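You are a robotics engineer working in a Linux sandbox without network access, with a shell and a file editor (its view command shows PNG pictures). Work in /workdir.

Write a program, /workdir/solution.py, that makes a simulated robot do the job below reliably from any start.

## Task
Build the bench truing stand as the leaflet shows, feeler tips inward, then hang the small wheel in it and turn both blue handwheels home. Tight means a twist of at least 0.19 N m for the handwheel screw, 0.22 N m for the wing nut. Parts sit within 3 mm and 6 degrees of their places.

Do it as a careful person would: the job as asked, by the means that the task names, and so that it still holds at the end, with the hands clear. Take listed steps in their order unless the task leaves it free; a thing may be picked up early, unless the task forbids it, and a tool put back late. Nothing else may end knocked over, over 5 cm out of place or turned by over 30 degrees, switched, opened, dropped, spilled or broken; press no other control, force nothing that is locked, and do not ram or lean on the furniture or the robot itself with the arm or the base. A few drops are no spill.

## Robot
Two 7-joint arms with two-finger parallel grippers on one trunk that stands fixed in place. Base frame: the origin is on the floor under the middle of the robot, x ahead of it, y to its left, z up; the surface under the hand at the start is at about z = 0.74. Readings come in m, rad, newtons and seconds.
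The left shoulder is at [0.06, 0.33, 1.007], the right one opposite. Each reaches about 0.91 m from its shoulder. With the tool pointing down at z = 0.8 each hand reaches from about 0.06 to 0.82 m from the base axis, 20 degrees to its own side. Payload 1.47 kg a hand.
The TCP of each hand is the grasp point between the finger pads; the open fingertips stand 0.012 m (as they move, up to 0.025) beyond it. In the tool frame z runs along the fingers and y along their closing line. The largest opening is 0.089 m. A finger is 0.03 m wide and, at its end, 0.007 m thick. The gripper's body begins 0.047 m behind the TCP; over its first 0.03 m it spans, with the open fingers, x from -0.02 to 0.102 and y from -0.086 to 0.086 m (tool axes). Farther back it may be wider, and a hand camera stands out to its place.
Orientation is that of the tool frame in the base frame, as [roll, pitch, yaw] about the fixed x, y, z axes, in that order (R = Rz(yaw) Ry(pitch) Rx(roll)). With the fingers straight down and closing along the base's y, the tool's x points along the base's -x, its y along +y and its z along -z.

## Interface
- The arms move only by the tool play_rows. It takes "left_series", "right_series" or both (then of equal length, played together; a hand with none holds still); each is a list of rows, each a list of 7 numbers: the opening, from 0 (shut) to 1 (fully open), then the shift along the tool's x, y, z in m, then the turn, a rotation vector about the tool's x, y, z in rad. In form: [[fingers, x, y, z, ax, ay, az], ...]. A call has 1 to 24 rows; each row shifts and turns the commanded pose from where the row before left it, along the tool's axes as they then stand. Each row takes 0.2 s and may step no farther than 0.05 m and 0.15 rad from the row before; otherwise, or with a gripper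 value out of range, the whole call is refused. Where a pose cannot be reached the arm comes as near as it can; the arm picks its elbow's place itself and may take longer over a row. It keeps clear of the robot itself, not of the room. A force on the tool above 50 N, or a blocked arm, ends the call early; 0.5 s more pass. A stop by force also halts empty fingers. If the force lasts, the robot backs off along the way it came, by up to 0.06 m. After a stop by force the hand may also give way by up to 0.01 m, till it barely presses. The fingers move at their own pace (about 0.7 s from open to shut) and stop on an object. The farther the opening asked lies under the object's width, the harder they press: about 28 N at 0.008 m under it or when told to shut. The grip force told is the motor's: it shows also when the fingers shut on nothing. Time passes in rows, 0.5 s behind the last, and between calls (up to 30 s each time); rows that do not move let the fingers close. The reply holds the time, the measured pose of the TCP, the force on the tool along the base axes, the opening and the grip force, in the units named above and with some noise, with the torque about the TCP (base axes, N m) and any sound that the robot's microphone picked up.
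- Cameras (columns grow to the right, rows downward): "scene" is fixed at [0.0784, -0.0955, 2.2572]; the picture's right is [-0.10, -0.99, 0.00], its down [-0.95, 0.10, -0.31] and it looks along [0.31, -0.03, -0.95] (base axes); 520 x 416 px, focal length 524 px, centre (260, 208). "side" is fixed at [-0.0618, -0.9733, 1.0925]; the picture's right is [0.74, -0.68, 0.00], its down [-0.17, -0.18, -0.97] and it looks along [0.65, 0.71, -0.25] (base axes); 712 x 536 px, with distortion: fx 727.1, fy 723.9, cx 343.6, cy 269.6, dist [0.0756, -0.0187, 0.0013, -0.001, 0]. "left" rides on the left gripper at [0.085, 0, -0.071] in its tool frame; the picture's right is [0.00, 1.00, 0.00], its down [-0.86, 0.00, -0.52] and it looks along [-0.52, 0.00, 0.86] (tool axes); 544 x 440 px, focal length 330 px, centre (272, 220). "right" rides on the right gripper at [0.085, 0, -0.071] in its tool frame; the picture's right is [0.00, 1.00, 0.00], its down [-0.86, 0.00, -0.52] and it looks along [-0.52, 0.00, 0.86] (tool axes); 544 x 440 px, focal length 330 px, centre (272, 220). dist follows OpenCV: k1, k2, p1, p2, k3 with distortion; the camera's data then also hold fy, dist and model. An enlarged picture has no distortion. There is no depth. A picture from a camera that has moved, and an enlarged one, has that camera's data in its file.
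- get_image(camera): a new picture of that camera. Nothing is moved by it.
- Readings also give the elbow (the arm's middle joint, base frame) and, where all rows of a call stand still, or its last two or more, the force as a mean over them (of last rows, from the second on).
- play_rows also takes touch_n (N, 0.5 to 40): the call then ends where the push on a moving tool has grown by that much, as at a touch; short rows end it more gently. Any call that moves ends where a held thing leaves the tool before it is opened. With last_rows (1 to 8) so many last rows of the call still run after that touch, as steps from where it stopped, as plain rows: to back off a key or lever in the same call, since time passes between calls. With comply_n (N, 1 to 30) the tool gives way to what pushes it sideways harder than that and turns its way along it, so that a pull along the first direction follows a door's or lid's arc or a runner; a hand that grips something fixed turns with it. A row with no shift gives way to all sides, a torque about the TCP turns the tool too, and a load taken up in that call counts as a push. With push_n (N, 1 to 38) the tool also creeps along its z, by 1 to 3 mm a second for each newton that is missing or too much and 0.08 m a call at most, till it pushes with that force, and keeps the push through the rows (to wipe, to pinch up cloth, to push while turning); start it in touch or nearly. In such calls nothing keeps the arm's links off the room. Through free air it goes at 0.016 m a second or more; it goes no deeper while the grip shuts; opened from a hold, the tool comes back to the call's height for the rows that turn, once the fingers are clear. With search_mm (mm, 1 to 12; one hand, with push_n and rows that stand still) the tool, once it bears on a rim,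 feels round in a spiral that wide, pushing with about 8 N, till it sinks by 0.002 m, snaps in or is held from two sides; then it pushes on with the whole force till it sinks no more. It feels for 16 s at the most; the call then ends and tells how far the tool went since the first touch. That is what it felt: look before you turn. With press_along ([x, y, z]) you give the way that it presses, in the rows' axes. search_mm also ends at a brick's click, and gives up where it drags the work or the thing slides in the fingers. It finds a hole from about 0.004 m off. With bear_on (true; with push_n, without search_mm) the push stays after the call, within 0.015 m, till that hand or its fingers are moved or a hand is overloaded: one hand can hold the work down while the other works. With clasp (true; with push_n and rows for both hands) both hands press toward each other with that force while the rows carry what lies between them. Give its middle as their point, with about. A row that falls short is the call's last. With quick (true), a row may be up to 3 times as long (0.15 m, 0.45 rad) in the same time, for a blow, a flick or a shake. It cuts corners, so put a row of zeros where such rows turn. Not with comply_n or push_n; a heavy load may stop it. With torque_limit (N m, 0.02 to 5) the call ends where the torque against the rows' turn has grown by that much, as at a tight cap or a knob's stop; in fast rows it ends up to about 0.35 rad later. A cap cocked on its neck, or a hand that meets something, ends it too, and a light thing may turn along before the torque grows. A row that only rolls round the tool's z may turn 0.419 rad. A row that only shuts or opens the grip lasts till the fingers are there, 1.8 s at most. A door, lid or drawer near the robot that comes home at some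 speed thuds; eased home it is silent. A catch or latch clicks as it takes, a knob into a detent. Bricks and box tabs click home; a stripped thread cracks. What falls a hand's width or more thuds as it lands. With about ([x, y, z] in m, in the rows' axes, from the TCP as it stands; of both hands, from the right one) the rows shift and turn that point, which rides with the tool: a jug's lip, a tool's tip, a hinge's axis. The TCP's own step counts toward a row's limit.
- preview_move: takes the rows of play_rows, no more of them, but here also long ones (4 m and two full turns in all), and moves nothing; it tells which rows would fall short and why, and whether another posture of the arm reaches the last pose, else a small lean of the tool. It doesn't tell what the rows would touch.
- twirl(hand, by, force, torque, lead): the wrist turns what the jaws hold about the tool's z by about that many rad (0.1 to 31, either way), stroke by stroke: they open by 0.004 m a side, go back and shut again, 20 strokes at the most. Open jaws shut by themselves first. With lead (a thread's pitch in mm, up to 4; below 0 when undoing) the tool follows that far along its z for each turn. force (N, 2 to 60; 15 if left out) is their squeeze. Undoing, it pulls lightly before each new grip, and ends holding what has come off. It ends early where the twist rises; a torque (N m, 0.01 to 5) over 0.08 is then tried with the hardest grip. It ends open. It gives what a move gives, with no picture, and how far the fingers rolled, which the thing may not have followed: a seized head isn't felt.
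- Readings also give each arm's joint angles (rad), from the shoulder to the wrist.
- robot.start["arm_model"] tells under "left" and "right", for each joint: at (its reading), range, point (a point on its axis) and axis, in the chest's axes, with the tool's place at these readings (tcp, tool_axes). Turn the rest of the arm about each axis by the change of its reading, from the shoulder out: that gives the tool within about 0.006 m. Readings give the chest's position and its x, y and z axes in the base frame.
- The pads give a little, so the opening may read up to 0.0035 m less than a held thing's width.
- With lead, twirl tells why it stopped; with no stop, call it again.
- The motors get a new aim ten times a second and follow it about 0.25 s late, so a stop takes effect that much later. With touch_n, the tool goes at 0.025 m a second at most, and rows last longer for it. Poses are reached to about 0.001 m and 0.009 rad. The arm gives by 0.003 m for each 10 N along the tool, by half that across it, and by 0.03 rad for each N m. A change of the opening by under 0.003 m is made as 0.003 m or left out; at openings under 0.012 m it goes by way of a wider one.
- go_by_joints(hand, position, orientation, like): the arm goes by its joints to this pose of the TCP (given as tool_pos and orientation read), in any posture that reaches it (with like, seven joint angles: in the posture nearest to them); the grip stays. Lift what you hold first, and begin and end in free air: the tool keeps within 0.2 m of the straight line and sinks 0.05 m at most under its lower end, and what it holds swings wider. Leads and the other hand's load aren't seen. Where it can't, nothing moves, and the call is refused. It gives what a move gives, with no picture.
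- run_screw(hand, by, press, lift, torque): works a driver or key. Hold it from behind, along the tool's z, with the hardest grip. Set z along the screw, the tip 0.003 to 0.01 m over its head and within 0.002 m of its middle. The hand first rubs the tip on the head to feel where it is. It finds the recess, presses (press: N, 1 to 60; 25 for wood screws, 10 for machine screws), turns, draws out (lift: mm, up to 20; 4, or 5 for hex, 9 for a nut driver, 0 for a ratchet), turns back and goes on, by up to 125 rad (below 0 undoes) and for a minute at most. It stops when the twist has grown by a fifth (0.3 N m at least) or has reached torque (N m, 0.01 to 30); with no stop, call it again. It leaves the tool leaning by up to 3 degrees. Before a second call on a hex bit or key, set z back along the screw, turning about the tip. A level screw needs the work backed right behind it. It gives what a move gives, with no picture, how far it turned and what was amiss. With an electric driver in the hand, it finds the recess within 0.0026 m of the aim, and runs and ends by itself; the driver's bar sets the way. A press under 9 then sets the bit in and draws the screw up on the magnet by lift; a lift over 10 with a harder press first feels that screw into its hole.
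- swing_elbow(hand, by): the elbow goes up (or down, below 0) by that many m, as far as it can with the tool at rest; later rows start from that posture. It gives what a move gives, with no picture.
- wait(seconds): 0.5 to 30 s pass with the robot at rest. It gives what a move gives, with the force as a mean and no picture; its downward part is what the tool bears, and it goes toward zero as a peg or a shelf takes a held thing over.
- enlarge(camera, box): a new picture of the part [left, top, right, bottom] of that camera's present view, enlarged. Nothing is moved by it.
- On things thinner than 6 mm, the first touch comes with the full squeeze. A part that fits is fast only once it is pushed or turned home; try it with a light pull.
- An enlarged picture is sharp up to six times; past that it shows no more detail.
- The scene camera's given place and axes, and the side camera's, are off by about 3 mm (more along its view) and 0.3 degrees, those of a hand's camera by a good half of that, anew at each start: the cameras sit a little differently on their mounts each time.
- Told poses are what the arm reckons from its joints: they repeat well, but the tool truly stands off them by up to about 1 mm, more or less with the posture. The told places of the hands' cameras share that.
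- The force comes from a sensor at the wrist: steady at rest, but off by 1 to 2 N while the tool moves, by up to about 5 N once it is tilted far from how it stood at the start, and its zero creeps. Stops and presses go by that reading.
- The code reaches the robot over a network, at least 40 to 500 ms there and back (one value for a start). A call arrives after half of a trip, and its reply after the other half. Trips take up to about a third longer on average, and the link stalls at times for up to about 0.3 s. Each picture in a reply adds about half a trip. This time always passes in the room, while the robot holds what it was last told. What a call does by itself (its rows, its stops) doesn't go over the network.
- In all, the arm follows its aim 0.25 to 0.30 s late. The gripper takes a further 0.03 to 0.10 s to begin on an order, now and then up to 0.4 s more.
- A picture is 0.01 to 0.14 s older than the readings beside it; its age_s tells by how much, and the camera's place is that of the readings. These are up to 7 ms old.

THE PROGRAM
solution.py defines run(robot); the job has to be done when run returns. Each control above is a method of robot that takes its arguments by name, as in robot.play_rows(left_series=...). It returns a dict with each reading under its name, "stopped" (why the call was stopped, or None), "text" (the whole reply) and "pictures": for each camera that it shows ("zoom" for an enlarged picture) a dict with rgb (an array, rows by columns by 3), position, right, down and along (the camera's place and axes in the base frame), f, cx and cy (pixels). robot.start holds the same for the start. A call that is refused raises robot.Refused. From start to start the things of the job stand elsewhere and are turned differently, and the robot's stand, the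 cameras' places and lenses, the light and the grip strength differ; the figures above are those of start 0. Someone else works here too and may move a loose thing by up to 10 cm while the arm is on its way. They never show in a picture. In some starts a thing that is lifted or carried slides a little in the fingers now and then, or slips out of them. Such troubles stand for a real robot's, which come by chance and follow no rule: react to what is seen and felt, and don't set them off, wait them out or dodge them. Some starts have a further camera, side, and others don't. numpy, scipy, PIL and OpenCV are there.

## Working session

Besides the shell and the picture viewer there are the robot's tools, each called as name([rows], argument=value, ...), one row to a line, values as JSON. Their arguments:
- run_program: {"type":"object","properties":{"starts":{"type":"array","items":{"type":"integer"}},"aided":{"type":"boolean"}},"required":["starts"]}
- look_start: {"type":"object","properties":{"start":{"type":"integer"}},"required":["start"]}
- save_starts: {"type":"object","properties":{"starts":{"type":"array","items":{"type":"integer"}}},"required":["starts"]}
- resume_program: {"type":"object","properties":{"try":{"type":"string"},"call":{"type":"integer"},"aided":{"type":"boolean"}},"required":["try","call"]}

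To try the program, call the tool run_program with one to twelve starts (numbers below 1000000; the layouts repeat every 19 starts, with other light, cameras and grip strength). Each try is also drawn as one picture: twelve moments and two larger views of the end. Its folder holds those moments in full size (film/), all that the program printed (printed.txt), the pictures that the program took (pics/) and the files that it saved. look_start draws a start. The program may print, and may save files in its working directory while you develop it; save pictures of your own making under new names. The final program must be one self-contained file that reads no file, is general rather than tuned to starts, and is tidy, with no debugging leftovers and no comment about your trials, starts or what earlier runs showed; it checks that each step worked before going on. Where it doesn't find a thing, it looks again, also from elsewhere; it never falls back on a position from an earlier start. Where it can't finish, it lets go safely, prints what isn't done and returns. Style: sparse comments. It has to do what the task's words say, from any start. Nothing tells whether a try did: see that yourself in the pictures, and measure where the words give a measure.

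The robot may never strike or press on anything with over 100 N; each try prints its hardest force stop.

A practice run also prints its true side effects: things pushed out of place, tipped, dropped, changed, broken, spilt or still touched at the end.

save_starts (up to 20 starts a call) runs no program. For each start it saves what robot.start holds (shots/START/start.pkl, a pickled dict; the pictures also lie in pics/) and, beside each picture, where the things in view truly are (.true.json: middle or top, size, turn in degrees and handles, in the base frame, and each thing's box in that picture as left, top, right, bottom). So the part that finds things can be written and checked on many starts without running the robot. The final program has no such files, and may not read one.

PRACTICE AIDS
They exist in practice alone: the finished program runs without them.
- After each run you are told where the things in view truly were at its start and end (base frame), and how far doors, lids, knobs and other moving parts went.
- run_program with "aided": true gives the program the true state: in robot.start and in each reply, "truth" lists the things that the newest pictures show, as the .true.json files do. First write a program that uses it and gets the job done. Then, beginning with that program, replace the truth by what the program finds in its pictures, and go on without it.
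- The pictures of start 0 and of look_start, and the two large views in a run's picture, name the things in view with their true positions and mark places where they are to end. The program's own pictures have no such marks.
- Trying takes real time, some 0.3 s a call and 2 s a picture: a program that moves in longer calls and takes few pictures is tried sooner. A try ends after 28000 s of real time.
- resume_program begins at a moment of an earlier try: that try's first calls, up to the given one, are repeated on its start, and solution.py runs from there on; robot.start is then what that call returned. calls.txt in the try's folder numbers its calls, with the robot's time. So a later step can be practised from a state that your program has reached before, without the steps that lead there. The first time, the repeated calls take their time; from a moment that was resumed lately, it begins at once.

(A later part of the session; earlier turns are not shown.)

```bash
cd /workdir; cat src/h_plan.py src/g_bench.py
```

```text
# ---------------------------------------------------------------- choosing grips

HOVER = 48.0
SLIDE = 22.0  # how far a thing may have slid down between the pads unseen


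class Stance:
    """A way to hold a thing somewhere: the tool's pose, and the shift by which the open hand leaves it."""

    def __init__(self, arm, grip, tool, back):
        self.arm, self.grip, self.tool, self.back = arm, grip, tool, back

    @property
    def hover(self):
        return moved(self.tool, self.back)


def displaced(tools, d):
    tools = tools.copy()
    tools[:, :3, 3] += d
    return tools


def rate(arm, tools, hulls, fixed, way, hover):
    """The cost of each tool pose, from which the hand also has to go by `way`, and the better way to back off."""
    cost, back = np.full(len(tools), np.inf), -tools[:, :3, 2]
    wrist = tools[:, :3, 3] + 247 * back

    def free(*offsets):
        return np.min([room(displaced(tools[i], d)[:, None] @ hulls[i], fixed, 15.0).min(1) for d in offsets], 0)

    i = np.flatnonzero((wrist[:, 2] > TABLE + 60) & (np.linalg.norm(wrist - arm.chain.shoulder, axis=1) < 780))
    i = i[free(0) > 0.2]
    Q, strain, points = arm.chain.solve(tools[i])
    strain += 2 * ramp(np.abs(Q[:, 6]), 1.9, 2.8) + np.where(room(link_hull(points), fixed, 15.0).min(1) > 4, 0, np.inf)
    cost[i] = 2 * strain + 1 - back[i, 2]
    i = i[np.isfinite(strain) & (np.abs(Q[:, 6]) < arm.chain.limits[6, 1] - 0.2)]
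    cost[np.setdiff1d(np.arange(len(tools)), i)] = np.inf
    along, above = (free(*(3 * Z + s * hover * d for s in (0.25, 0.6, 1))) for d in (back[i], Z))
    back[i[above > along + 3]] = Z
    least = np.minimum(np.maximum(along, above), free(3 * Z + way / 2, 3 * Z + way))
    cost[i] += np.where(least > 1, 4 * ramp(least, 12, 1) ** 2 + 3 * ramp(free(3 * Z), 3, 0.5), np.inf)
    for d in hover * back[i], way:
        cost[i] += arm.chain.solve(displaced(tools[i], d))[1]
    return cost, hover * back


class Options:
    """For each of some poses of a thing and each grip in `use`, the best stance of one arm and its cost."""

    def __init__(self, arm, kind, poses, fixed, way, use=True, sway=0.0, grips=None):
        self.arm, self.grips = arm, grips or kind.grips
        tilts = sway * np.array((0, -0.7, 0.7, -1, 1) if sway else (0,))
        held = np.array([[turned(g.pose, t * g.pose[:3, 1], kind.centre) @ inv(g.pose) for g in self.grips]
                         for t in tilts])
        twins = kind.twins[:2] if kind.hangs and abs(poses[0][2, 2]) < 0.5 else kind.twins
        placed = (np.array(poses)[:, None] @ twins)[:, :, None, None] @ held
        low = (placed[..., 2, :3] @ kind.shape.corners.T).min(-1) + placed[..., 2, 3]
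        placed[..., 2, 3] += low[:, :, :1] - low
        self.tools = (placed @ np.array([g.pose for g in self.grips])).reshape(len(poses), -1, len(self.grips), 4, 4)
        hulls = np.array([hand_hull(g.width + g.slack) for g in self.grips])
        self.all, self.back = np.full(self.tools.shape[:3], np.inf), np.zeros((*self.tools.shape[:3], 3))
        n, k, g = np.nonzero(np.broadcast_to(use, self.all.shape) & (self.tools[..., 2, 2] < 0.1))
        cost, self.back[n, k, g] = rate(arm, self.tools[n, k, g], hulls[g], fixed, way, kind.lift)
        self.all[n, k, g] = cost + 3 * np.abs(tilts)[k % len(tilts)] + np.array([g.cost / 2 for g in self.grips])[g]

    @property
    def cost(self):
        return self.all.min(1)

    def stance(self, n, g):
        k = self.all[n, :, g].argmin()
        return Stance(self.arm, self.grips[g], self.tools[n, k, g], self.back[n, k, g])


class Spin:
    """The best strokes by which an arm can turn a thing home from the pose T."""

    def __init__(self, arm, kind, T, fixed):
        self.arm, self.grips, grip = arm, kind.grips, kind.grips[0]
        tools = T @ grip.pose @ np.array(spins(36))
        Q, strain, points = arm.chain.solve(tools)
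        free = np.min([arm.clearance(tools @ shift(z=z), grip.width + grip.slack, fixed, points=points)
                       for z in (-15 - SLIDE, -15, 0, kind.thread.travel)], 0)
        best = np.inf, 0, 0
        for steps in kind.thread.strokes:
            swept = (np.arange(36)[:, None] + np.arange(-1, steps + 2)) % 36
            roll, least = np.abs(np.unwrap(Q[swept, 6])).max(1), free[swept].min(1)
            cost = 2 * strain + ramp(roll, 1.8, 3) + 4 * ramp(least, 12, 1) ** 2 + 40 / steps - 2
            cost[(roll > arm.chain.limits[6, 1] - 0.05) | (least < 0.5)] = np.inf
            best = min(best, (cost.min(), cost.argmin(), steps))
        self.tool, self.stroke, self.least = tools[best[1]], best[2] * PI / 18, best[0]
        self.cost = np.array([[self.least if g.mounts else np.inf for g in kind.grips]])

    def stance(self, _=0, g=0):
        return Stance(self.arm, self.grips[g], self.tool, -HOVER * self.tool[:3, 2])


def rest_places(bench, thing):
    """Poses in which the thing can be set down for another grip."""
    kind, B, fixed = thing.kind, bench.base.pose, bench.hull(thing)
    places = []
    if kind is FEELER:
        places += [tray.pose @ level(x, y, 10, k * PI / 2) for tray in bench.all(TRAY) for x, y in CUPS for k in range(4)]
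    if kind is WASHER:
        places += [bar.pose @ shift(x, 80, 21.3) for bar in bench.all(BAR) for x in (-35, 35)]
    spots = [(s * u, v, 20) for s in (-1, 1) for u, v in ((70, -68), (145, -68), (105, -20), (148, -12))]
    for spot, rest, yaw in itertools.product(spots, kind.parks, np.arange(12) * PI / 6):
        places.append(B @ level(*spot, yaw) @ rest)
    roomy = room(displaced(np.array(places or [B]), 12 * Z)[:, None] @ kind.hull, fixed).min(1) > 6
    return [thing.home] * bool(kind.stored) + [T for T, ok in zip(places, roomy) if ok]


def ways_out(bench, thing):
    """Shifts that take a thing into the open and toward the robot, the most promising first."""
    kind, T, fixed, top = thing.kind, thing.pose, bench.hull(thing), thing.top
    hull, low = T @ kind.hull, apply(T, kind.shape.corners)[:, 2].min()
    wedged, ways = min(room(displaced(hull, 2 * Z), fixed).min(), 0.5) - 0.5, []
    for way in np.c_[np.vstack([circle(25, 12), circle(55, 12)]), np.zeros(24)]:
        if min(room(displaced(hull, s * way + 2 * Z), fixed).min() for s in (0.15, 0.4, 0.7, 1)) > wedged:
            floor = bench.ground(np.r_[(top + way)[:2], low + 2], thing)
            space = displaced(np.array([*hull, pose(top) @ block(-35, 35, -35, 35, 60, 200)]), way + (floor - low) * Z)
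            free = room(space, fixed[peaks(fixed) > floor + 2], 30.0).min()
            ways.append((free - 0.15 * max(abs(top[0] + way[0] - 430), 110) + dice.normal(0, 2), way))
    return [way for _, way in sorted(ways, key=lambda c: -c[0])]


def drags(arms, bench, thing):
    """Ways to draw a thing out with the fingertips: the stance and the shift."""
    for way in ways_out(bench, thing):
        options = min((Options(arm, SPOT, [pose(thing.top)], bench.hull(thing), way) for arm in arms), key=lambda o: o.cost.min())
        if np.isfinite(options.cost.min()):
            yield options.stance(0, options.cost.argmin()), way


def plan(arms, bench, thing, ends, whim):
    """The next carry toward the cheapest end: how to take the thing, and where to rest it if it cannot go there yet.

    `ends` holds the cost of finishing with each arm and grip; `whim` lets a new try differ from one that failed.
    """
    kind, fixed, lift = thing.kind, bench.hull(thing), thing.kind.lift * Z
    takes = [Options(arm, kind, [kind.plain(thing.pose)], fixed, lift) for arm in arms]
    missed = [thing.missed.count((g.width, g.depth)) for g in kind.grips]
    doubt = 3 * np.square(missed) + 5 * kind.rolled(thing.pose) * np.array([g.cornered for g in kind.grips])
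    start, onward = np.array([o.cost[0] for o in takes]) + doubt + dice.uniform(0, whim, ends.shape), ends
    best = np.isfinite(start) & (start <= np.sort(start, None)[:12].max())
    plain, places = np.array([g.cost < 0.5 or kind is not NUT for g in kind.grips]), rest_places(bench, thing)
    detour = 5 if kind is NUT else 12
    for rests in range(2 * bool(places)):
        if (start + onward).min() < detour + 3 + (detour + 7) * rests:
            break
        picks = [Options(arm, kind, places, fixed, lift, np.isfinite(c)).cost + c for arm, c in zip(arms, onward)]
        worth = np.min(picks, (0, 2)) + detour
        if not np.isfinite(worth).any():
            break
        useful = [T for T, w in zip(places, worth) if np.isfinite(w)]
        puts = [Options(arm, kind, useful, fixed, lift, b | plain, kind.sway) for arm, b in zip(arms, best)]
        through = np.array([o.cost for o in puts]) + worth[np.isfinite(worth), None]
        onward = np.minimum(ends, through.min(1))
    a, g = np.unravel_index((start + onward).argmin(), start.shape)
    if not np.isfinite(start[a, g] + onward[a, g]):
        return None
    if onward[a, g] == ends[a, g]:
        return takes[a].stance(0, g), None, None
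    n = through[a, :, g].argmin()
    return takes[a].stance(0, g), puts[a].stance(n, g), useful[n]
# ---------------------------------------------------------------- what is on the bench

TRUNK = [block(-300, 50, -400, 400, 0, 1070), *(block(5, 115, y - 55, y + 55, 0, 1070) for y in (-330, 330))]


class Thing:
    """`seat` is its pose on the base once it is mounted, `home` where it was first seen."""

    def __init__(self, kind, T):
        self.kind, self.pose, self.home, self.seat, self.known = kind, T, T, None, True
        self.missed = []

    @property
    def middle(self):
        return apply(self.pose, self.kind.shape.middle)

    @property
    def top(self):
        plumb = apply(self.pose, self.kind.centre) + np.outer(np.arange(90, -10, -0.5), Z)
        return plumb[np.argmax(self.kind.shape.depth(apply(inv(self.pose), plumb)) < 0.3)]

    @property
    def at_home(self):
        return norm(self.middle - apply(self.home, self.kind.shape.middle)) < 7


class Bench:
    """The things that have been seen, and how they are found in pictures."""

    def __init__(self):
        self.things, self.back = [], 720.0

    def all(self, kind):
        return [t for t in self.things if t.kind is kind]

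    def loose(self, kind):
        return [t for t in self.all(kind) if t.seat is None]

    @property
    def base(self):
        return self.all(BASE)[0]

    def move_stand(self, T):
        self.base.pose = T
        for thing in self.things:
            if thing.seat is not None:
                thing.pose = T @ thing.seat

    def shapes(self, *but):
        return [(t.kind.shape, t.pose) for t in self.things if t.known and t not in but]

    def hull(self, *but):
        """Boxes round the things, the trunk, the bench top, and the unseen space behind the bench."""
        return np.concatenate([*(t.pose @ t.kind.hull for t in self.things if t.known and t not in but), TRUNK,
                               [block(0, 1500, -1500, 1500, 0, TABLE), block(self.back, 1500, -1500, 1500, 0, 2500)]])

    def ground(self, p, *but):
        """The height of the highest level face under a point."""
        boxes = self.hull(*but)
        tops = peaks(boxes)
        local = np.linalg.solve(boxes[:, :3, :3], (np.c_[np.tile(p[:2], (len(boxes), 1)), boxes[:, 2, 3]]
                                                   - boxes[:, :3, 3])[..., None])[..., 0]
        wide = np.linalg.norm(boxes[:, :2, :3], axis=1)
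        under = (np.abs(local).max(1) < 1) & (tops < p[2]) & (np.sort(wide, 1)[:, 1] > 8)
        return tops[under].max(initial=TABLE)

    def rested(self, kind, T, *but):
        """The rest that is nearest to this pose, if one is near."""
        middle, best = apply(T, kind.shape.middle), (1.0, None)
        floors = TABLE, self.ground(np.r_[middle[:2], apply(T, kind.shape.corners)[:, 2].min() + 5], *but)
        for rest, twin, floor in itertools.product(kind.rests, kind.twins, floors):
            up = (T @ twin)[:3, :3] @ rest[2, :3]
            rise = floor + apply(rest, kind.shape.middle)[2] - middle[2]
            misfit = np.hypot(angle(up, Z) / 0.2, rise / 6)
            if misfit < best[0]:
                best = misfit, moved(turned(T, unit(np.cross(up, Z)) * angle(up, Z), middle), rise * Z)
        return best[1]

    def refine(self, kind, T, views, *but, first=4.0):
        """Fits a guess to the pictures, lying flat on its support if they allow that."""
        middle, others = apply(T, kind.shape.middle), self.shapes(*but)
        views = [v for v in views if v.shows(middle, -0.6 * kind.shape.radius)]
        tilt, reaches, best = min(0.2, 4 / kind.shape.radius), np.geomspace(first, 0.7, 5), []
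        for spread in (10, 10, 0.1, 0.002, 0.002, 0.3), (10, 10, 3, tilt, tilt, 0.3), (5, 5, 0.1, 0.002, 0.002, 0.2):
            flat = spread[2] < 1
            guess = self.rested(kind, T, *but) if flat else T
            if guess is not None and (flat or kind.grips or not best):
                T, support = fit_kind(kind, [guess], views, spread, others, reaches[2 * bool(best):])
                best.append((support + 0.08 * flat, support, T))
        return max(best, key=lambda c: c[0])[1:]

    def propped(self, kind, T, views, *but):
        """Fits a guess to the pictures as a thing that leans on something."""
        shape, middle, others = kind.shape, apply(T, kind.shape.middle), self.shapes(*but)
        view, stray, tilt = max(views, key=lambda v: v.shows(middle) * v.scale(middle)), shape.radius / 15 + 3, 9 / shape.radius
        loose = pose(middle) @ scatter((stray, stray, 0), (tilt + 0.1, tilt + 0.1, 0.15)) @ pose(-middle) @ T
        loose[:, 2, 3] = apply(T, shape.corners)[:, 2].min() - (loose[:, 2, :3] @ shape.corners.T).min(1)
        guesses = shortlist([(shape, np.eye(4))], T, loose, view, others, np.clip(shape.radius / 50, 0.7, 2), 5)
        return fit_kind(kind, [T, *guesses], views, (3, 3, 0.7, 0.1, 0.1, 0.1), others, (3, 2, 1.3, 0.9, 0.7))[::-1]

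    def seeds(self, kind, views, free, height):
        """Places worth a closer search, each with the views that show most of it."""
        patches = sorted(((share, p, v) for v, view in enumerate(views)
                          for share, p in blobs(kind, view, free[v], TABLE + height)), key=lambda c: -c[0])
        groups = []
        for _, p, v in patches:
            if 180 < p[0] < 950 and all(norm(p - base.middle) < 700 for base in self.all(BASE)):
                near = [g for g in groups if norm(g[0][0] - p) < 0.7 * kind.shape.radius + 8]
                if near:
                    near[0].append((p, v))
                else:
                    groups.append([(p, v)])
        return [seed for group in groups for seed in group[:2]]

    def search(self, kind, views, *but, count=1, around=None, span=None, rests=None, yaws=None, least=None):
        """Poses at which the pictures show things of this kind, apart from the known ones; the clearest first."""
        rests, radius = rests or kind.rests, kind.shape.radius
        free = [open_part(view, self.shapes(*but), kind.shape.colour) for view in views]
        if around is None:
            seeds = self.seeds(kind, views, free, apply(rests[0], kind.shape.core)[2])
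        else:
            seeds = [(around, v) for v, view in enumerate(views) if view.shows(around, -0.5 * span)]
        guesses, tried, found, best = [], [], [], []
        span, known = span or 0.7 * radius + 6, [t.pose for t in self.all(kind) if t.known and t not in but]

        def floor(p):
            return self.ground(np.r_[p[:2], TABLE + 35], *but) if kind.grips else TABLE

        for p, v in seeds:
            near = p + span * np.array(list(itertools.product(np.linspace(-1, 1, 7), np.linspace(-1, 1, 7), [0])))
            levels = {round(floor(q)) for q in near}
            for z in levels:
                swept = sweep(kind, views[v], free[v], np.r_[p[:2], z], rests, span, yaws, count + 1)
                guesses += [(score, T) for score, T in swept if abs(floor(apply(T, kind.centre)) - z) < 7]
        for _, T in sorted(guesses, key=lambda c: -c[0]):
            if len(tried) < 3 + 3 * count and not any(kind.alike(T, U, 0.15 * radius + 2, 0.2) for U in tried):
                tried.append(T)
                found.append(self.refine(kind, T, views, *but, first=max(4, radius / 12)))
        for support, T in sorted(found, key=lambda c: -c[0] - 0.5 * coverage(kind.shape, c[1], views, free)):
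            if len(best) < count and not any(kind.alike(T, U, 0.9 * radius, 4) for U in best):
                support, T = max((support, T), self.refine(kind, T, views, *but, first=max(3, radius / 15)),
                                 key=lambda c: c[0])
                if but and kind.grips and support < kind.seen + 0.25:
                    leaning = self.propped(kind, T, views, *but)
                    support, T = leaning if leaning[0] > max(support + 0.1, kind.seen + 0.05) else (support, T)
                coloured = kind.shape.colour not in VIVID or coverage(kind.shape, T, views, free) > 0.3
                if support > (least or kind.seen) and coloured and not any(kind.alike(T, U, 0.25 * radius + 3, 4) for U in known):
                    best.append(T)
        return best

    def add(self, kind, views, **how):
        missing = KIT[kind] - len(self.all(kind))
        for T in self.search(kind, views, count=missing, **how) if missing else ():
            self.things.append(Thing(kind, T))
            self.place(self.things[-1], T)

    def place(self, thing, T):
        """Notes where a thing has been found, and so where that is which lies on it or under it."""
        kind, before = thing.kind, thing.pose
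        if kind is BASE:
            self.move_stand(T)
        if kind is TRAY:
            T = min(T @ spins(2), key=lambda U: apart(U, before)[1])
            for other in self.loose(WASHER) + self.loose(FEELER):
                if np.all(np.abs(apply(inv(before), other.home[:3, 3])[:2]) < (110, 57)):
                    if other.at_home:
                        other.pose, other.known = T @ inv(before) @ other.pose, True
                    other.home = T @ inv(before) @ other.home
        if kind in HOLDERS and abs(T[2, 2]) < 0.1 and abs(T[2, 3] - TABLE - kind.rests[0][2, 3]) < 3:
            self.things = [t for t in self.things
                           if t.kind is not HOLDERS[kind] or norm((t.pose - thing.home)[:2, 3]) > 20]
            self.things.append(Thing(HOLDERS[kind], level(*T[:2, 3], TABLE, yaw_of(T[:3, 2]))))
            thing.home = T
        thing.pose, thing.known = T, True

    def find_back(self, views):
        """The bench's back edge: the first long line across the pictures behind the farthest thing."""
        least = max([t.pose[0, 3] + (185 if t.kind is LEAFLET else 55) for t in self.things] + [720])
        xs, ys = least + np.arange(-16, 120, 2.0), np.arange(-600, 500, 5.0)
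        points, steps = np.dstack([*np.meshgrid(xs, ys), np.full((len(ys), len(xs)), TABLE)]), []
        for view in views:
            uv = view.project(points)
            shown = (view.inside(uv, 2) * sample(open_part(view, self.shapes(), 'paper'), uv) > 0.9).all(1)
            light = np.log(sample(view.image, uv)[shown].sum(2) + 20)
            steps += list(np.abs(light[:, 3:] - light[:, :-3]))
        lines = np.flatnonzero(np.median(steps, 0) > 0.08) if len(steps) > 30 else []
        self.back = max(least, xs[lines[0]]) if len(lines) else least

    def find_large(self, views):
        self.add(BASE, views)
        for base in self.all(BASE):
            self.add(LEAFLET, views, around=base.middle + 140 * X, span=90, yaws=rad(np.arange(-12, 13, 3)))
        for kind in TRAY, BAR, UPRIGHT:
            self.add(kind, views, rests=kind.rests[:1])

    def look_over(self, tray, views):
        """Finds the feelers in the tray's cups and the washers on its pegs."""
        def redness(T):
            return max(share_of('red', view, apply(T, np.outer((35, 45, 55), Z))) for view in views)

        def vacant(T):
            return all(norm((t.pose - T)[:2, 3]) > 15 for t in self.all(FEELER) + self.all(WASHER))

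        cups = [level(x, y, 10, PI) for x, y in CUPS]
        tray.pose = max(tray.pose @ spins(2), key=lambda T: sum(redness(T @ cup) for cup in cups))
        self.things += [Thing(FEELER, T) for T in tray.pose @ cups if redness(T) > 0.6 and vacant(T)]
        pegs = [T for T in (tray.pose @ shift(x, y, 18) for x, y in PEGS) if vacant(T)]
        fits = sorted((self.refine(WASHER, T, views) for T in pegs), key=lambda c: -c[0])
        note('pegs', np.array([c[0] for c in fits]))
        self.things += [Thing(WASHER, T) for support, T in fits[:KIT[WASHER] - len(self.all(WASHER))] if support > 0.45]

    def find_rest(self, views):
        for tray in self.all(TRAY):
            self.look_over(tray, views)
        for kind in UPRIGHT, WHEEL, SCREW, FEELER:
            self.add(kind, views, rests=kind.rests[:1])
        self.add(NUT, views, rests=NUT.rests[:4])
```

```bash
cd /workdir; cat src/c_hand.py src/c_parts.py; cat dev/t_trav.py dev/par.sh dev/t_dbg.py
```

```text
# ---------------------------------------------------------------- the hand

WIDEST = 88.8
MOUNT = frame((85, 0, -71), (-0.518, 0, 0.8553), Y)
FINGER = Shape([box(-14.6, 14.6, 0, 2.24, -46, -3.5, 'black'),
                box(-14.6, 14.6, 0, 2.24, -3.5, -1.6, 'black', upper=oblong(-12.7, 12.7, 0, 2.24)),
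                box(-15.26, 15.26, 2.24, 8.47, -47, -2.3, 'black', upper=oblong(-15.26, 15.26, 2.24, 6.88)),
                box(-15.26, 15.26, 2.24, 6.88, -2.3, 0, 'black', upper=oblong(-13, 13, 2.24, 6.88)),
                box(-7.1, 7.1, 2.24, 14.15, -47, -11.4, 'black'),
                box(-17, 17, -1, 30, -80, -46, 'black', drawn=False)], 2.0)
FINGER_ROOM = Shape([box(-17, 17, -1, 9.5, -50, 1, 'black'), box(-9, 9, 0, 16, -50, -9, 'black'),
                     box(-18, 18, -1, 50, -85, -46, 'black')], 50)


def tip(gap):
    """How far the fingertips stand beyond the TCP."""
    return np.sqrt(55 ** 2 - (gap / 2 - 8.935) ** 2) - 30.04


def fingers(gap, shape=FINGER):
    return [(shape, turn(Z, a) @ shift(0, gap / 2, tip(gap))) for a in (0, PI)]


def hand_hull(gap):
    """Boxes round the hand; the first four are the fingers, the others carry a margin."""
    t, a, knuckle = tip(gap), gap / 2, 54 + 0.45 * gap - 0.0009 * gap ** 2
    pair = [block(-15.3, 15.3, a, a + 7.5, t - 47, t), block(-7, 7, a, a + 14, t - 47, t - 11)]
    return np.array([*pair, *(turn(Z, PI) @ pair),
                     block(-16, 16, -a - 25, a + 25, -60, t - 47), block(-12, 12, -knuckle, knuckle, -90, t - 55),
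                     block(-27, 27, -52, 52, -120, -45), block(-38, 38, -48, 48, -180, -100),
                     block(-57, 0, -18, 18, -118, -78), block(-41, 41, -41, 41, -292, -180),
                     MOUNT @ block(-15, 15, -15, 15, -27, 3), block(30, 88, -8, 8, -127, -84)])
# ---------------------------------------------------------------- the parts

class Kind:
    """A sort of thing: its shape, how it can lie, which turns leave it alike, and how it can be held."""

    def __init__(self, name, pieces, step, ups=(Z,), stored=None, parks=(), twins=(np.eye(4),), grips=(), centre=None,
                 hull=None, lift=48.0, sway=0.0, hangs=False, thread=None, phases=(np.eye(4),), seen=0.36):
        self.name, self.shape, self.twins, self.seen = name, Shape(pieces, step), np.array(twins), seen
        self.stored, self.lift, self.sway, self.round = stored, lift, sway, len(twins) > 2
        self.hangs, self.thread, self.phases = hangs, thread, phases
        self.hull = np.array([p.hull for p in self.shape.solids] if hull is None else hull)
        self.centre = self.shape.middle if centre is None else np.array(centre, float)
        self.rests, self.parks = [self.resting(up) for up in ups], [self.resting(up) for up in parks]
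        if stored:
            self.rests.insert(0, moved(self.resting(stored[0]), stored[1] * Z))
        self.grips = [g for g in grips if room(g.pose @ hand_hull(g.width + g.slack), self.hull).min() > 0 or self.round]

    def nearest(self, T, U):
        """That twin of the pose T which is turned most like U."""
        twins = T @ self.twins
        T = twins[np.argmax(np.sum(twins[:, :3, :3] * U[:3, :3], (1, 2)))]
        R = T[:3, :3].T @ U[:3, :3]
        return T @ turn(Z, np.arctan2(R[1, 0] - R[0, 1], R[0, 0] + R[1, 1])) if self.round else T

    def plain(self, T):
        """The pose, without the roll of a thing that lies on its side and is free to roll."""
        if self.round and abs(T[2, 2]) < 0.97:
            return frame(T[:3, 3], T[:3, 2], Z)
        return frame(T[:3, 3], T[:3, 2], T[:3, 0] * (1, 1, 0)) if self.sway and abs(T[2, 1]) > 0.7 else T

    def rolled(self, T):
        return bool(self.sway) and apart(T, self.plain(T))[1] > 0.12

    def alike(self, T, U, off, twist):
        core = pose(self.shape.core)
        return np.all(np.less(apart(self.nearest(T, U) @ core, U @ core), (off, twist)))

    def resting(self, up):
        """Its pose on the plane z = 0, with that direction of its own upward."""
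        T = inv(frame(self.shape.core, up, X if abs(unit(up)[0]) < 0.7 else Z))
        return moved(T, -apply(T, self.shape.corners)[:, 2].min() * Z)


class Grip:
    """The tool's pose in the frame of a thing. Only one that `mounts` it suits its place on the stand."""

    def __init__(self, at, width, depth, cost, mounts, slack, cornered=False):
        self.pose, self.width, self.depth, self.cost, self.mounts, self.slack = at, width, depth, cost, mounts, slack
        self.cornered = cornered


# `twist` is aimed for, `strokes` count in steps of ten degrees, the open hand draws back by `clear` between strokes,
# and a thing that is not yet on its thread may tilt about its point at `pivot`.
Thread = namedtuple('Thread', 'lead travel twist strokes clear pivot')


def grips(point, closing, down, width, depth, pitches=(0,), leans=(0,), cost=0.0, mounts=True, slack=14.0, edge=None):
    """Grips whose fingertips reach `depth` past the point.

    With `edge`, the point lies that far off the pads' middle, and it is their lowest corner that reaches so deep.
    """
    out = []
    for pitch, lean, y in itertools.product(rad(pitches), rad(leans), (closing, -closing)):
        z = apply(turn(closing, pitch), down)
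        at = frame(point, z, np.cross(y, z)) @ turn(X, lean)
        aside, reach = 0.0, depth
        if edge is not None:
            aside = -edge * (np.sign(np.dot(at[:3, 0], down)) if pitch else np.dot(y, closing))
            reach = (depth - (15.3 - edge) * abs(np.sin(pitch))) / np.cos(pitch)
        at = at @ shift(aside, 0, reach - tip(width))
        out.append(Grip(at, width, depth, cost + 4 * abs(lean), mounts, slack, edge is not None))
    return out


def tilted(a, b, degrees):
    return a * np.cos(rad(degrees)) + b * np.sin(rad(degrees))


def spins(n):
    return [turn(Z, 2 * PI * k / n) for k in range(n)]


STUDS = ((-150, 60), (150, 60), (0, -80))
POSTS = [(x, y, 46) for x, y in STUDS] + [(x, y, 37) for x, y in ((-105, 60), (105, 60), (0, -40))]
PLATE, FOOT = 26.0, 32.0

BASE = Kind('base', [
    box(-180, 180, 30, 90, 20, 25.3, 'green'), box(-25, 25, -100, 30, 20, 25.3, 'green'),
    box(-50, 50, -15, 15, 20, 25.3, 'green'), box(-189.5, 189.5, -109.5, 109.5, 0, 20, 'wood'),
    *(rod(2.8, 25.3, top, 'steel', x, y, 6, drawn=False) for x, y, top in POSTS)], 8)
POST_SHAPES = [(Shape([rod(4, 25.3, top - 2, 'steel', n=16), rod(4, top - 2, top, 'steel', n=16, taper=0.75)], 1.0),
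                shift(x, y)) for x, y, top in POSTS]

LEAN = shift(0, 0, 1) @ turn(Y, rad(31))
LEAFLET = Kind('leaflet', [box(0, 2, -210, 210, 0, 308, 'paper', T=LEAN)], 15,
               hull=[LEAN @ block(-3, 5, -212, 212, 0, 311), LEAN @ block(0, 90, -140, 140, 0, 311),
                     block(60, 190, -140, 140, 0, 100), block(0, 190, -212, 212, 0, 4)])

CUPS, PEGS = [(-82.5, y) for y in (-28, 28)], [(x, y) for x in (-25, 30, 85) for y in (-28, 28)]
TRAY = Kind('tray', [
    box(-110, 110, -57.5, 57.5, 0, 10, 'wood'), *(rod(11, 10, 28, 'wood', x, y, 8, drawn=False) for x, y in CUPS),
    *(rod(3.5, 10, 21, 'wood', x, y, 6, drawn=False) for x, y in PEGS)], 8)

CRADLE = Kind('cradle', [box(-30, 62, -30, 30, 0, 4, 'wood'), box(10, 57, -21, 21, 4, 36, 'wood')], 8)

CHOCK = Kind('chock', [box(-51, 51, -76, 76, 0, 10, 'wood'), box(-27, 27, -70, 70, 10, 43, 'wood')], 8)

UPRIGHT = Kind('upright', [
    box(-88, 22, -20, 20, 0, 5.7, 'green'), box(-73.6, -68.5, -12.9, 12.9, 5.7, 137.5, 'green'),
    prism(circle(14.4, 6, 0, 150), -80, -62.4, 'green', ALONG_X), box(-103, -97.2, -17.8, 17.8, 118, 145.4, 'green'),
    box(-102.9, -73.6, -12.7, 12.7, 112, 118, 'green'),
    *(box(-103, -97.2, s * 4.6, s * 17.8, 145.4, 151.8, 'green') for s in (1, -1)),
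    *(box(-103, -97.2, s * 4.6, s * 17.8, 151.8, 165.7, 'green', upper=oblong(-99.3, -97.1, s * 14, s * 18))
      for s in (1, -1)),
    *(mark(circle(4.55, 12, x), 5.7, 'green') for x in (0, -45)),
    mark(circle(7.1, 16, 0, 150), -62.4, 'green', ALONG_X)], 4,
    ups=(Z, Y, -Y, tilted(X, Z, 7), tilted(-X, -Z, 27)), parks=(Z,), centre=(-62, 0, 75), lift=63.0,
    grips=grips((-82.7, 0, 145), X, -Z, 40.6, 24, (0, -15, 15))
    + grips((-82.7, 0, 145), X, -Z, 40.6, 17, (-30, 30, -45, 45, -60, 60), cost=0.5)
    + grips((-82.7, 0, 145), X, -Z, 40.6, 9, (-45, 45, -60, 60, -75, 75, -90, 90), cost=3)
    + grips((-71, 0, 85), Y, -Z, 25.8, 10, (-110, -90, -70, -55, 55, 70, 90, 110), cost=1, mounts=False))

BAR = Kind('gauge bar', [
    box(-13.9, 13.9, -16, 68, 0, 5.2, 'black'), box(-45.9, 45.9, 68, 91.6, 0, 5.2, 'black'),
    *(box(x - 9.6, x + 9.6, 70.4, 89.6, 5.2, 21.3, 'black') for x in (-35, 35)),
    *(mark(circle(7.6, 4, x, 80, PI / 4), 21.3, 'black') for x in (-35, 35)),
    *(mark(circle(4.65, 12, 0, y), 5.2, 'black') for y in (0, 40))], 3,
    ups=(Z, tilted(-Z, Y, 10), tilted(-Y, -Z, 7)), parks=(Z, tilted(-Y, -Z, 7)), centre=(0, 58, 5),
    grips=grips((0, 22, 5), X, -Z, 28, 4.2) + grips((0, 50, 5), X, -Z, 28, 4.2, cost=2)
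    + sum((grips((x, 80, 17), X, -Z, 20, 4, (0, -15, 15, -25, 25), cost=4) for x in (-35, 35)), [])
    + grips((0, 42, 2.6), X, -Z, 28, 2.2, (35, 45), cost=6, mounts=False, edge=14)
    + grips((0, 35, 2.6), X, Z, 28, 8, (-15, -30, -45), cost=4, mounts=False, edge=8))

WASHER = Kind('washer', [rod(11.75, 0.6, 1.8, 'steel', n=28), rod(11, 0, 0.6, 'steel', n=8, drawn=False),
                         mark(circle(4.8, 16), 1.8, 'steel')], 2,
              stored=(Z, 18), twins=spins(24), hull=[block(-12, 12, -12, 12, 0, 2)], seen=0.5,
              grips=grips((0, 0, 1), Y, -Z, 24, 4, slack=12)
              + grips((0, 0, 1), Y, -Z, 24, 5.5, (10, 20), cost=0.5, slack=12, edge=7)
              + grips((0, 0, 1), Y, -Z, 24, 5.5, (30, 40), cost=1, slack=12, edge=12)
              + [g for g in grips((0, 0, 1), Y, -Z, 24, 0.4, (30, 40), cost=4, slack=8, edge=15.3) if g.pose[2, 0] > 0])

WING = np.array([(7, 2.5), (12, 4.2), (19.8, 14.1), (18.9, 20.7), (13.1, 21.65), (6.1, 11)])
NUT = Kind('wing nut', [
    rod(7.8, 0, 11, 'brass'), mark(circle(4.7, 12), 0, 'brass', facing=-1), mark(circle(4.7, 12), 11, 'brass'),
    *(prism(WING * (s, 1), -1.57, 1.57, 'brass', ALONG_Y) for s in (1, -1))], 1.5,
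    ups=(Y, tilted(Y, X, 15), tilted(Y, -X, 15), Z, tilted(Y, -Z, 32)), parks=(Z, Y), seen=0.27,
    hull=[block(-7.8, 7.8, -7.8, 7.8, 0, 11), *(spins(2) @ turn(Y, rad(38)) @ block(-3, 7, -1.6, 1.6, 6.3, 28))],
    twins=spins(2), centre=(0, 0, 8), sway=0.42, thread=Thread(1.25, 10.8, 0.33, (18,), 11, 0),
    grips=grips((0, 0, 17), Y, -Z, 3.1, 3.5, slack=11)
    + grips((0, 0, 21), X, -Y, 39.6, 6.9, mounts=False, slack=11)
    + grips((0, 0, 21), X, -Y, 39.4, 6.9, leans=(-5, 5, -10, 10, -15, 15), cost=0.5, mounts=False, slack=11)
    + grips((0, 0, 17.4), X, -Y, 39.6, 6.9, (0, -10, 10, -20, 20, -30, 30), cost=1, mounts=False, slack=8, edge=9)
    + grips((0, 0, 10.8), Z, -Y, 21.6, 6.9, leans=(0, -7, 7, -15, 15), cost=1, mounts=False, slack=9)
    + grips((0, 0, 5.5), Z, -Y, 11, -3, leans=(0, -10, 10), cost=7, mounts=False, slack=8)
    + sum((grips((s * 3.9, 0, 11.9), tilted(s * X, Z, 38), -Y, 34.4, 6.9, (0, -10, 10, -20, 20, -30, 30), cost=2,
                 mounts=False, slack=9, edge=6) for s in (1, -1)), [])
    + grips((0, 0, 17.4), X, tilted(-Y, Z, 32), 39.6, 2.7, cost=3, mounts=False, slack=11)
    + grips((0, 0, 17.4), X, tilted(-Y, Z, 32), 39.6, 2.7, (-25, 25), cost=6, mounts=False, slack=9, edge=14)
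    + grips((0, 0, 17.4), X, -Z, 39.6, 10, (0, -25, 25), cost=4, mounts=False, slack=10))

FEELER = Kind('feeler', [
    box(-4.8, 4.8, -4.8, 4.8, 0, 69.6, 'red'), rod(3, 4.8, 14, 'steel', 0, 61, 10, T=ALONG_X),
    rod(3, 14, 18.5, 'steel', 0, 61, 10, T=ALONG_X, taper=0.3)], 2.5,
    ups=(Z, Y, -Y, X, tilted(-X, Z, 12)), parks=(Z,), centre=(0, 0, 35), lift=60.0,
    grips=[g for g in grips((0, 0, 60), Y, -Z, 10, 18, (0, -20, 20, -35, 35, -50, 50))
           if angle((g.pose @ MOUNT)[:3, 3] - 60 * Z, Z) > 0.4]
    + [g for closing, down in ((X, Y), (X, -Y), (Y, X), (Y, -X))
       for g in grips((0, 0, 40), closing, down, 10, 4.2, (-25, 25, -40, 40), cost=3, mounts=False, slack=10, edge=11)
       if g.pose[2, 2] < 0])

LOBES = circle(1, 42) * (26.4 + 1.58 * np.cos(np.arange(42) * PI / 3))[:, None]
SCREW = Kind('handwheel', [
    prism(LOBES, -7, 7, 'blue', smooth=True), rod(8.9, 7, 9.2, 'blue', n=12), rod(6.6, 9.2, 47.5, 'any', n=16),
    rod(6.33, 47.5, 62, 'any', n=16), mark(circle(20, 24), -7, 'blue', facing=-1)], 3,
    ups=(tilted(X, -Z, 20), Z), stored=(X, 5.7), twins=spins(14), centre=(0, 0, 18), lift=57.0,
    thread=Thread(1.75, 5.2, 0.3, (30, 26, 22, 18, 13, 9), 0, 43), phases=spins(49)[:7],
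    grips=grips((0, 0, 0), Y, Z, 54, 8) + grips((0, 0, 0), Y, Z, 54, 15, (25, 35, 50, 70, 90))
    + grips((0, 0, 0), Y, -Z, 54, 6.3, (30, 45), cost=3, mounts=False, edge=10))

WHEEL = Kind('wheel', [
    *hoop(101.8, 107, 12.7, 'black'), *hoop(98.7, 102.5, 7.8, 'black'), rod(11, -26, 26, 'any', n=12),
    *(rod(14.5, z, z + 8.6, 'any', n=12) for z in (26, -34.6)), rod(7.5, -45.3, 45.3, 'any', n=8),
    rod(3.8, -57.7, 57.7, 'any', n=8)], 8,
    ups=(tilted(Z, X, 24),), stored=(X, 10.5), twins=[a @ b for a in spins(18) for b in (np.eye(4), turn(X, PI))],
    hull=[*(T @ block(-104, 104, -28, 28, -13, 13) for T in spins(12)[:6]), block(-21, 21, -21, 21, -35, 35),
          block(-8, 8, -8, 8, -58, 58)], lift=65.0, hangs=True,
    grips=grips((102, 0, 0), Z, -X, 25.4, 24, (0, -20, 20, -40, 40)))

SPOT = Kind('spot', [rod(1, -1, 0, 'any', n=4)], 5, twins=spins(12),
            grips=grips((0, 0, 0), Y, -Z, 0, 0, slack=0) + grips((0, 0, 0), Y, -Z, 0, 0, (20, 40), slack=0, edge=15.3))

KIT = {BASE: 1, LEAFLET: 1, TRAY: 1, UPRIGHT: 2, BAR: 1, WASHER: 3, NUT: 3, FEELER: 2, WHEEL: 1, SCREW: 2}
HOLDERS = {SCREW: CRADLE, WHEEL: CHOCK}


class Site:
    """A place on the base. The thing goes in against `axis` and first meets its mate `entry` before its seat.

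    It is pushed up to `beyond` past the seat, and falls by `drop` when it is let go. The camera watches `span` round
    the thing's point `focus`; once mounted, the share `seen` of its outline has to show within `play` of the seat.
    """

    def __init__(self, kind, seat, entry, focus, span, axis=Z, beyond=3.5, drop=0.0, seen=0.3, play=4.0):
        self.kind, self.seat, self.entry, self.focus, self.span, self.axis = kind, seat, entry, focus, span, axis
        self.beyond, self.drop, self.seen, self.play = beyond, drop, seen, play
        self.thing, self.done = None, False


def sites():
    """In the leaflet's order."""
    sides = level(-150, 60, PLATE, PI), level(150, 60, PLATE, 0)
    return [*(Site(UPRIGHT, T, 20, (-25, 0, -10), 65, seen=0.12) for T in sides),
            Site(BAR, shift(0, -80, PLATE), 20, (0, 30, -10), 70),
            *(Site(WASHER, shift(x, y, FOOT + 5), 9, (0, 0, -10), 40, beyond=1.5, drop=5, seen=0.4, play=2.5)
              for x, y in STUDS),
            *(Site(NUT, shift(x, y, 44.5), 0, (0, 0, -5), 40, drop=3, play=7) for x, y in STUDS),
            *(Site(FEELER, level(x, 0, FOOT, yaw), 16, (0, 0, 15), 55) for x, yaw in ((-35, 0), (35, PI))),
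            Site(WHEEL, frame((0, 60, PLATE + 150), X, Z), 22, (0, 0, 0), 95),
            *(Site(SCREW, T @ frame((-28.3, 0, 150), -X, Z), 28, (0, 0, 50), 55, T[:3, 0], 1.5, play=7) for T in sides)]
from lib import *
exec(open('/workdir/dev/rec.py').read(),globals())
def setpose(arm,T,q=None,gap=None):
    if q is None: q=arm.chain.solve(T[None])[0][0]
    s=arm.side; arm.readings.update({s+'_tool_pos':(T[:3,3]-arm.bias)/1000,s+'_orientation':Rotation.from_matrix(T[:3,:3]).as_euler('xyz'),s+'_joint angles':q}); arm.aim=T
    if gap is not None: arm.readings[s+'_finger_gap']=gap/1000; arm.opening=gap
ST=[]
def rig(job):
    for arm in job.arms:
        def hop(T,q,arm=arm):
            Q=np.linspace(arm.joints,q,40); tools,_,pts=arm.chain.forward(Q); load=arm.grip@arm.held.kind.hull if arm.held else ()
            ST[-1]['free'].append(arm.rooms(tools,arm.gap,job.obstacles(arm),load,pts).min(1)); ST[-1]['t']+=1+1.1*np.abs(q-arm.joints).max(); ST[-1]['hops']+=1; setpose(arm,T,q)
        def travel(goal,fixed,gap=None,arm=arm,f=arm.travel):
            ST.append(dict(free=[],t=0,hops=0)); t0=time.time()
            try: f(goal,fixed,gap)
            finally: ST[-1]['cpu']=time.time()-t0
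        arm.hop=hop; arm.travel=travel; arm.set_gap=lambda g,arm=arm:setpose(arm,arm.aim,arm.joints,g)
def dry(job):
    B=job.bench; out=[]; rig(job)
    def go(arm,T,gap=None,tag=''):
        try: job.go(arm,T,gap)
        except Trouble as e: out.append('FAIL(%s %s)'%(tag,e)); setpose(arm,T,gap=gap)
    for k,site in enumerate(job.sites):
        if site.done: continue
        goal=B.base.pose@site.seat; kind=site.kind; o=kind.name[:2]+':'; st=None
        if not B.loose(kind): out.append('none'); continue
        for _ in range(4):
            try: th,E,take,put,place=job.choose(site)
            except Trouble as e: o+='NOPLAN'; th=B.loose(kind)[0]; [setattr(t,'known',True) for t in B.things]; break
            arm=take.arm; g=kind.grips.index(take.grip); o+=arm.side[0].upper()+str(g); G=take.grip
            go(arm,take.hover,G.width+G.slack,'take%d'%k); setpose(arm,take.tool,gap=G.width); arm.take(th); setpose(arm,moved(take.tool,kind.lift*Z))
            if put is None: st=E[job.arms.index(arm)].stance(0,g); break
            go(arm,moved(put.tool,kind.lift*Z),None,'put%d'%k); arm.held=None; th.pose=place; setpose(arm,put.hover,gap=G.width+G.slack)
        if st:
            go(arm,moved(st.tool,(site.entry+9+22*site.axis[2])*B.base.pose[:3,:3]@site.axis),None,'hi%d'%k); go(arm,moved(st.tool,(site.entry+9)*B.base.pose[:3,:3]@site.axis),None,'mount%d'%k); arm.held=None; setpose(arm,st.hover,gap=G.width+G.slack)
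        th.seat=site.seat@(shift(0,0,-11) if kind is NUT else shift(0,0,-5) if kind is WASHER else np.eye(4)); th.pose=B.base.pose@th.seat
        if kind is SCREW:
            sp=min((Spin(a,kind,goal,B.hull(th)) for a in job.arms),key=lambda s:s.least); o+='s%.0f'%sp.least
            go(sp.arm,sp.stance().hover,68,'spin%d'%k); setpose(sp.arm,sp.stance().hover@turn(Z,dice.random()*sp.stroke))
        out.append(o)
    for arm in job.arms:
        try: job.park(arm)
        except Trouble: out.append('FAIL(park)')
    return out
def jobs(args):
    for rn in args:
        if rn.startswith('00'):
            job=job_of('028_start38/state_0_*'); job.bench.things=[Thing(KINDS[n],T) for n,T in pickle.load(open('/workdir/dev/stock/%s.pkl'%rn,'rb'))]; job.bench.find_back([view_of(s) for s in load_shots(rn)[:7]])
        elif '/' in rn: job=job_of(rn+'*')
        else:
            job=job_of(rn+'/state_0_*')
            if rn.startswith('025'): th,back=pickle.load(open('/workdir/dev/stock2/%s.pkl'%rn,'rb')); job.bench.things=[Thing(KINDS[n],T) for n,T in th]; job.bench.back=back
        yield rn,job
if __name__=='__main__':
  for rn,job in jobs(sys.argv[1:]):
    ST.clear(); out=dry(job); S=[s for s in ST if s['free']]
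    inner=[np.concatenate(s['free']) for s in S]; dips=sorted((f.min()-min(f[0],f[-1],20),f.min()) for f in inner)[:2]
    print(rn[9:],' '.join(out),'| n %d hops %d t %.0f cpu %.0f max %.1f'%(len(S),sum(s['hops'] for s in S),sum(s['t'] for s in S),sum(s['cpu'] for s in S),max(s['cpu'] for s in S)),np.array(dips).round().tolist(),flush=True)
S=$1; shift; A=$(echo $@ | tr ' ' '\n' | awk 'NR%2'); B=$(echo $@ | tr ' ' '\n' | awk 'NR%2==0'); export OMP_NUM_THREADS=1 OPENBLAS_NUM_THREADS=1
python3 /workdir/dev/$S $A > /tmp/o1 2>&1 & python3 /workdir/dev/$S $B > /tmp/o2 2>&1; wait; cat /tmp/o1 /tmp/o2
from t_mc import *
def why(arm,tools,hulls,fixed,names):
    Q,strain,points=arm.chain.solve(tools); out=[]
    for T,h,q,s,p in zip(tools,hulls,Q,strain,points):
        r=np.array([room(T@h,f[None]).min() for f in fixed]); l=np.array([room(link_hull(p[None])[0],f[None]).min() for f in fixed]) if np.isfinite(s) else [99]
        out.append('%s hand %.0f %s link %.0f %s q7 %.1f'%('%.1f'%s,r.min(),names[r.argmin()],np.min(l),names[np.argmin(l)],q[6]))
    return out
def names_of(B,*but): return sum([[t.kind.name[:4]]*len(t.kind.hull) for t in B.things if t.known and t not in but],[])+['trunk','table','back']
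if __name__=='__main__':
  for st in sys.argv[1:]:
    job=job_of(st); B=job.bench; site=[s for s in job.sites if not s.done][0]; kind=site.kind
    for t in B.things: t.known=True
    for th in B.loose(kind):
        fixed=B.hull(th); O=[Options(a,kind,[kind.plain(th.pose)],fixed,kind.lift*Z) for a in job.arms]; E=np.array([e.cost[0] for e in job.ends(site,th)])
        print(st,kind.name,th.middle.round(),th.pose[:3,2].round(2),'back',B.back,'takes',[np.flatnonzero(np.isfinite(o.cost[0])).tolist() for o in O],'ends',[np.flatnonzero(np.isfinite(t)).tolist() for t in E])
        if kind is SCREW:
          a=0; o=O[a]; print(job.arms[0].chain.limits.T)
          for g in range(len(kind.grips)):
            k=o.tools[0,:,g,2,2].argmin(); G=kind.grips[g]
            print('  ',g,o.tools[0,k,g,:3,2].round(2),o.tools[0,k,g,:3,0].round(2),why(job.arms[a],o.tools[0,k:k+1,g],[hand_hull(G.width+G.slack)],fixed,names_of(B,th)))
```

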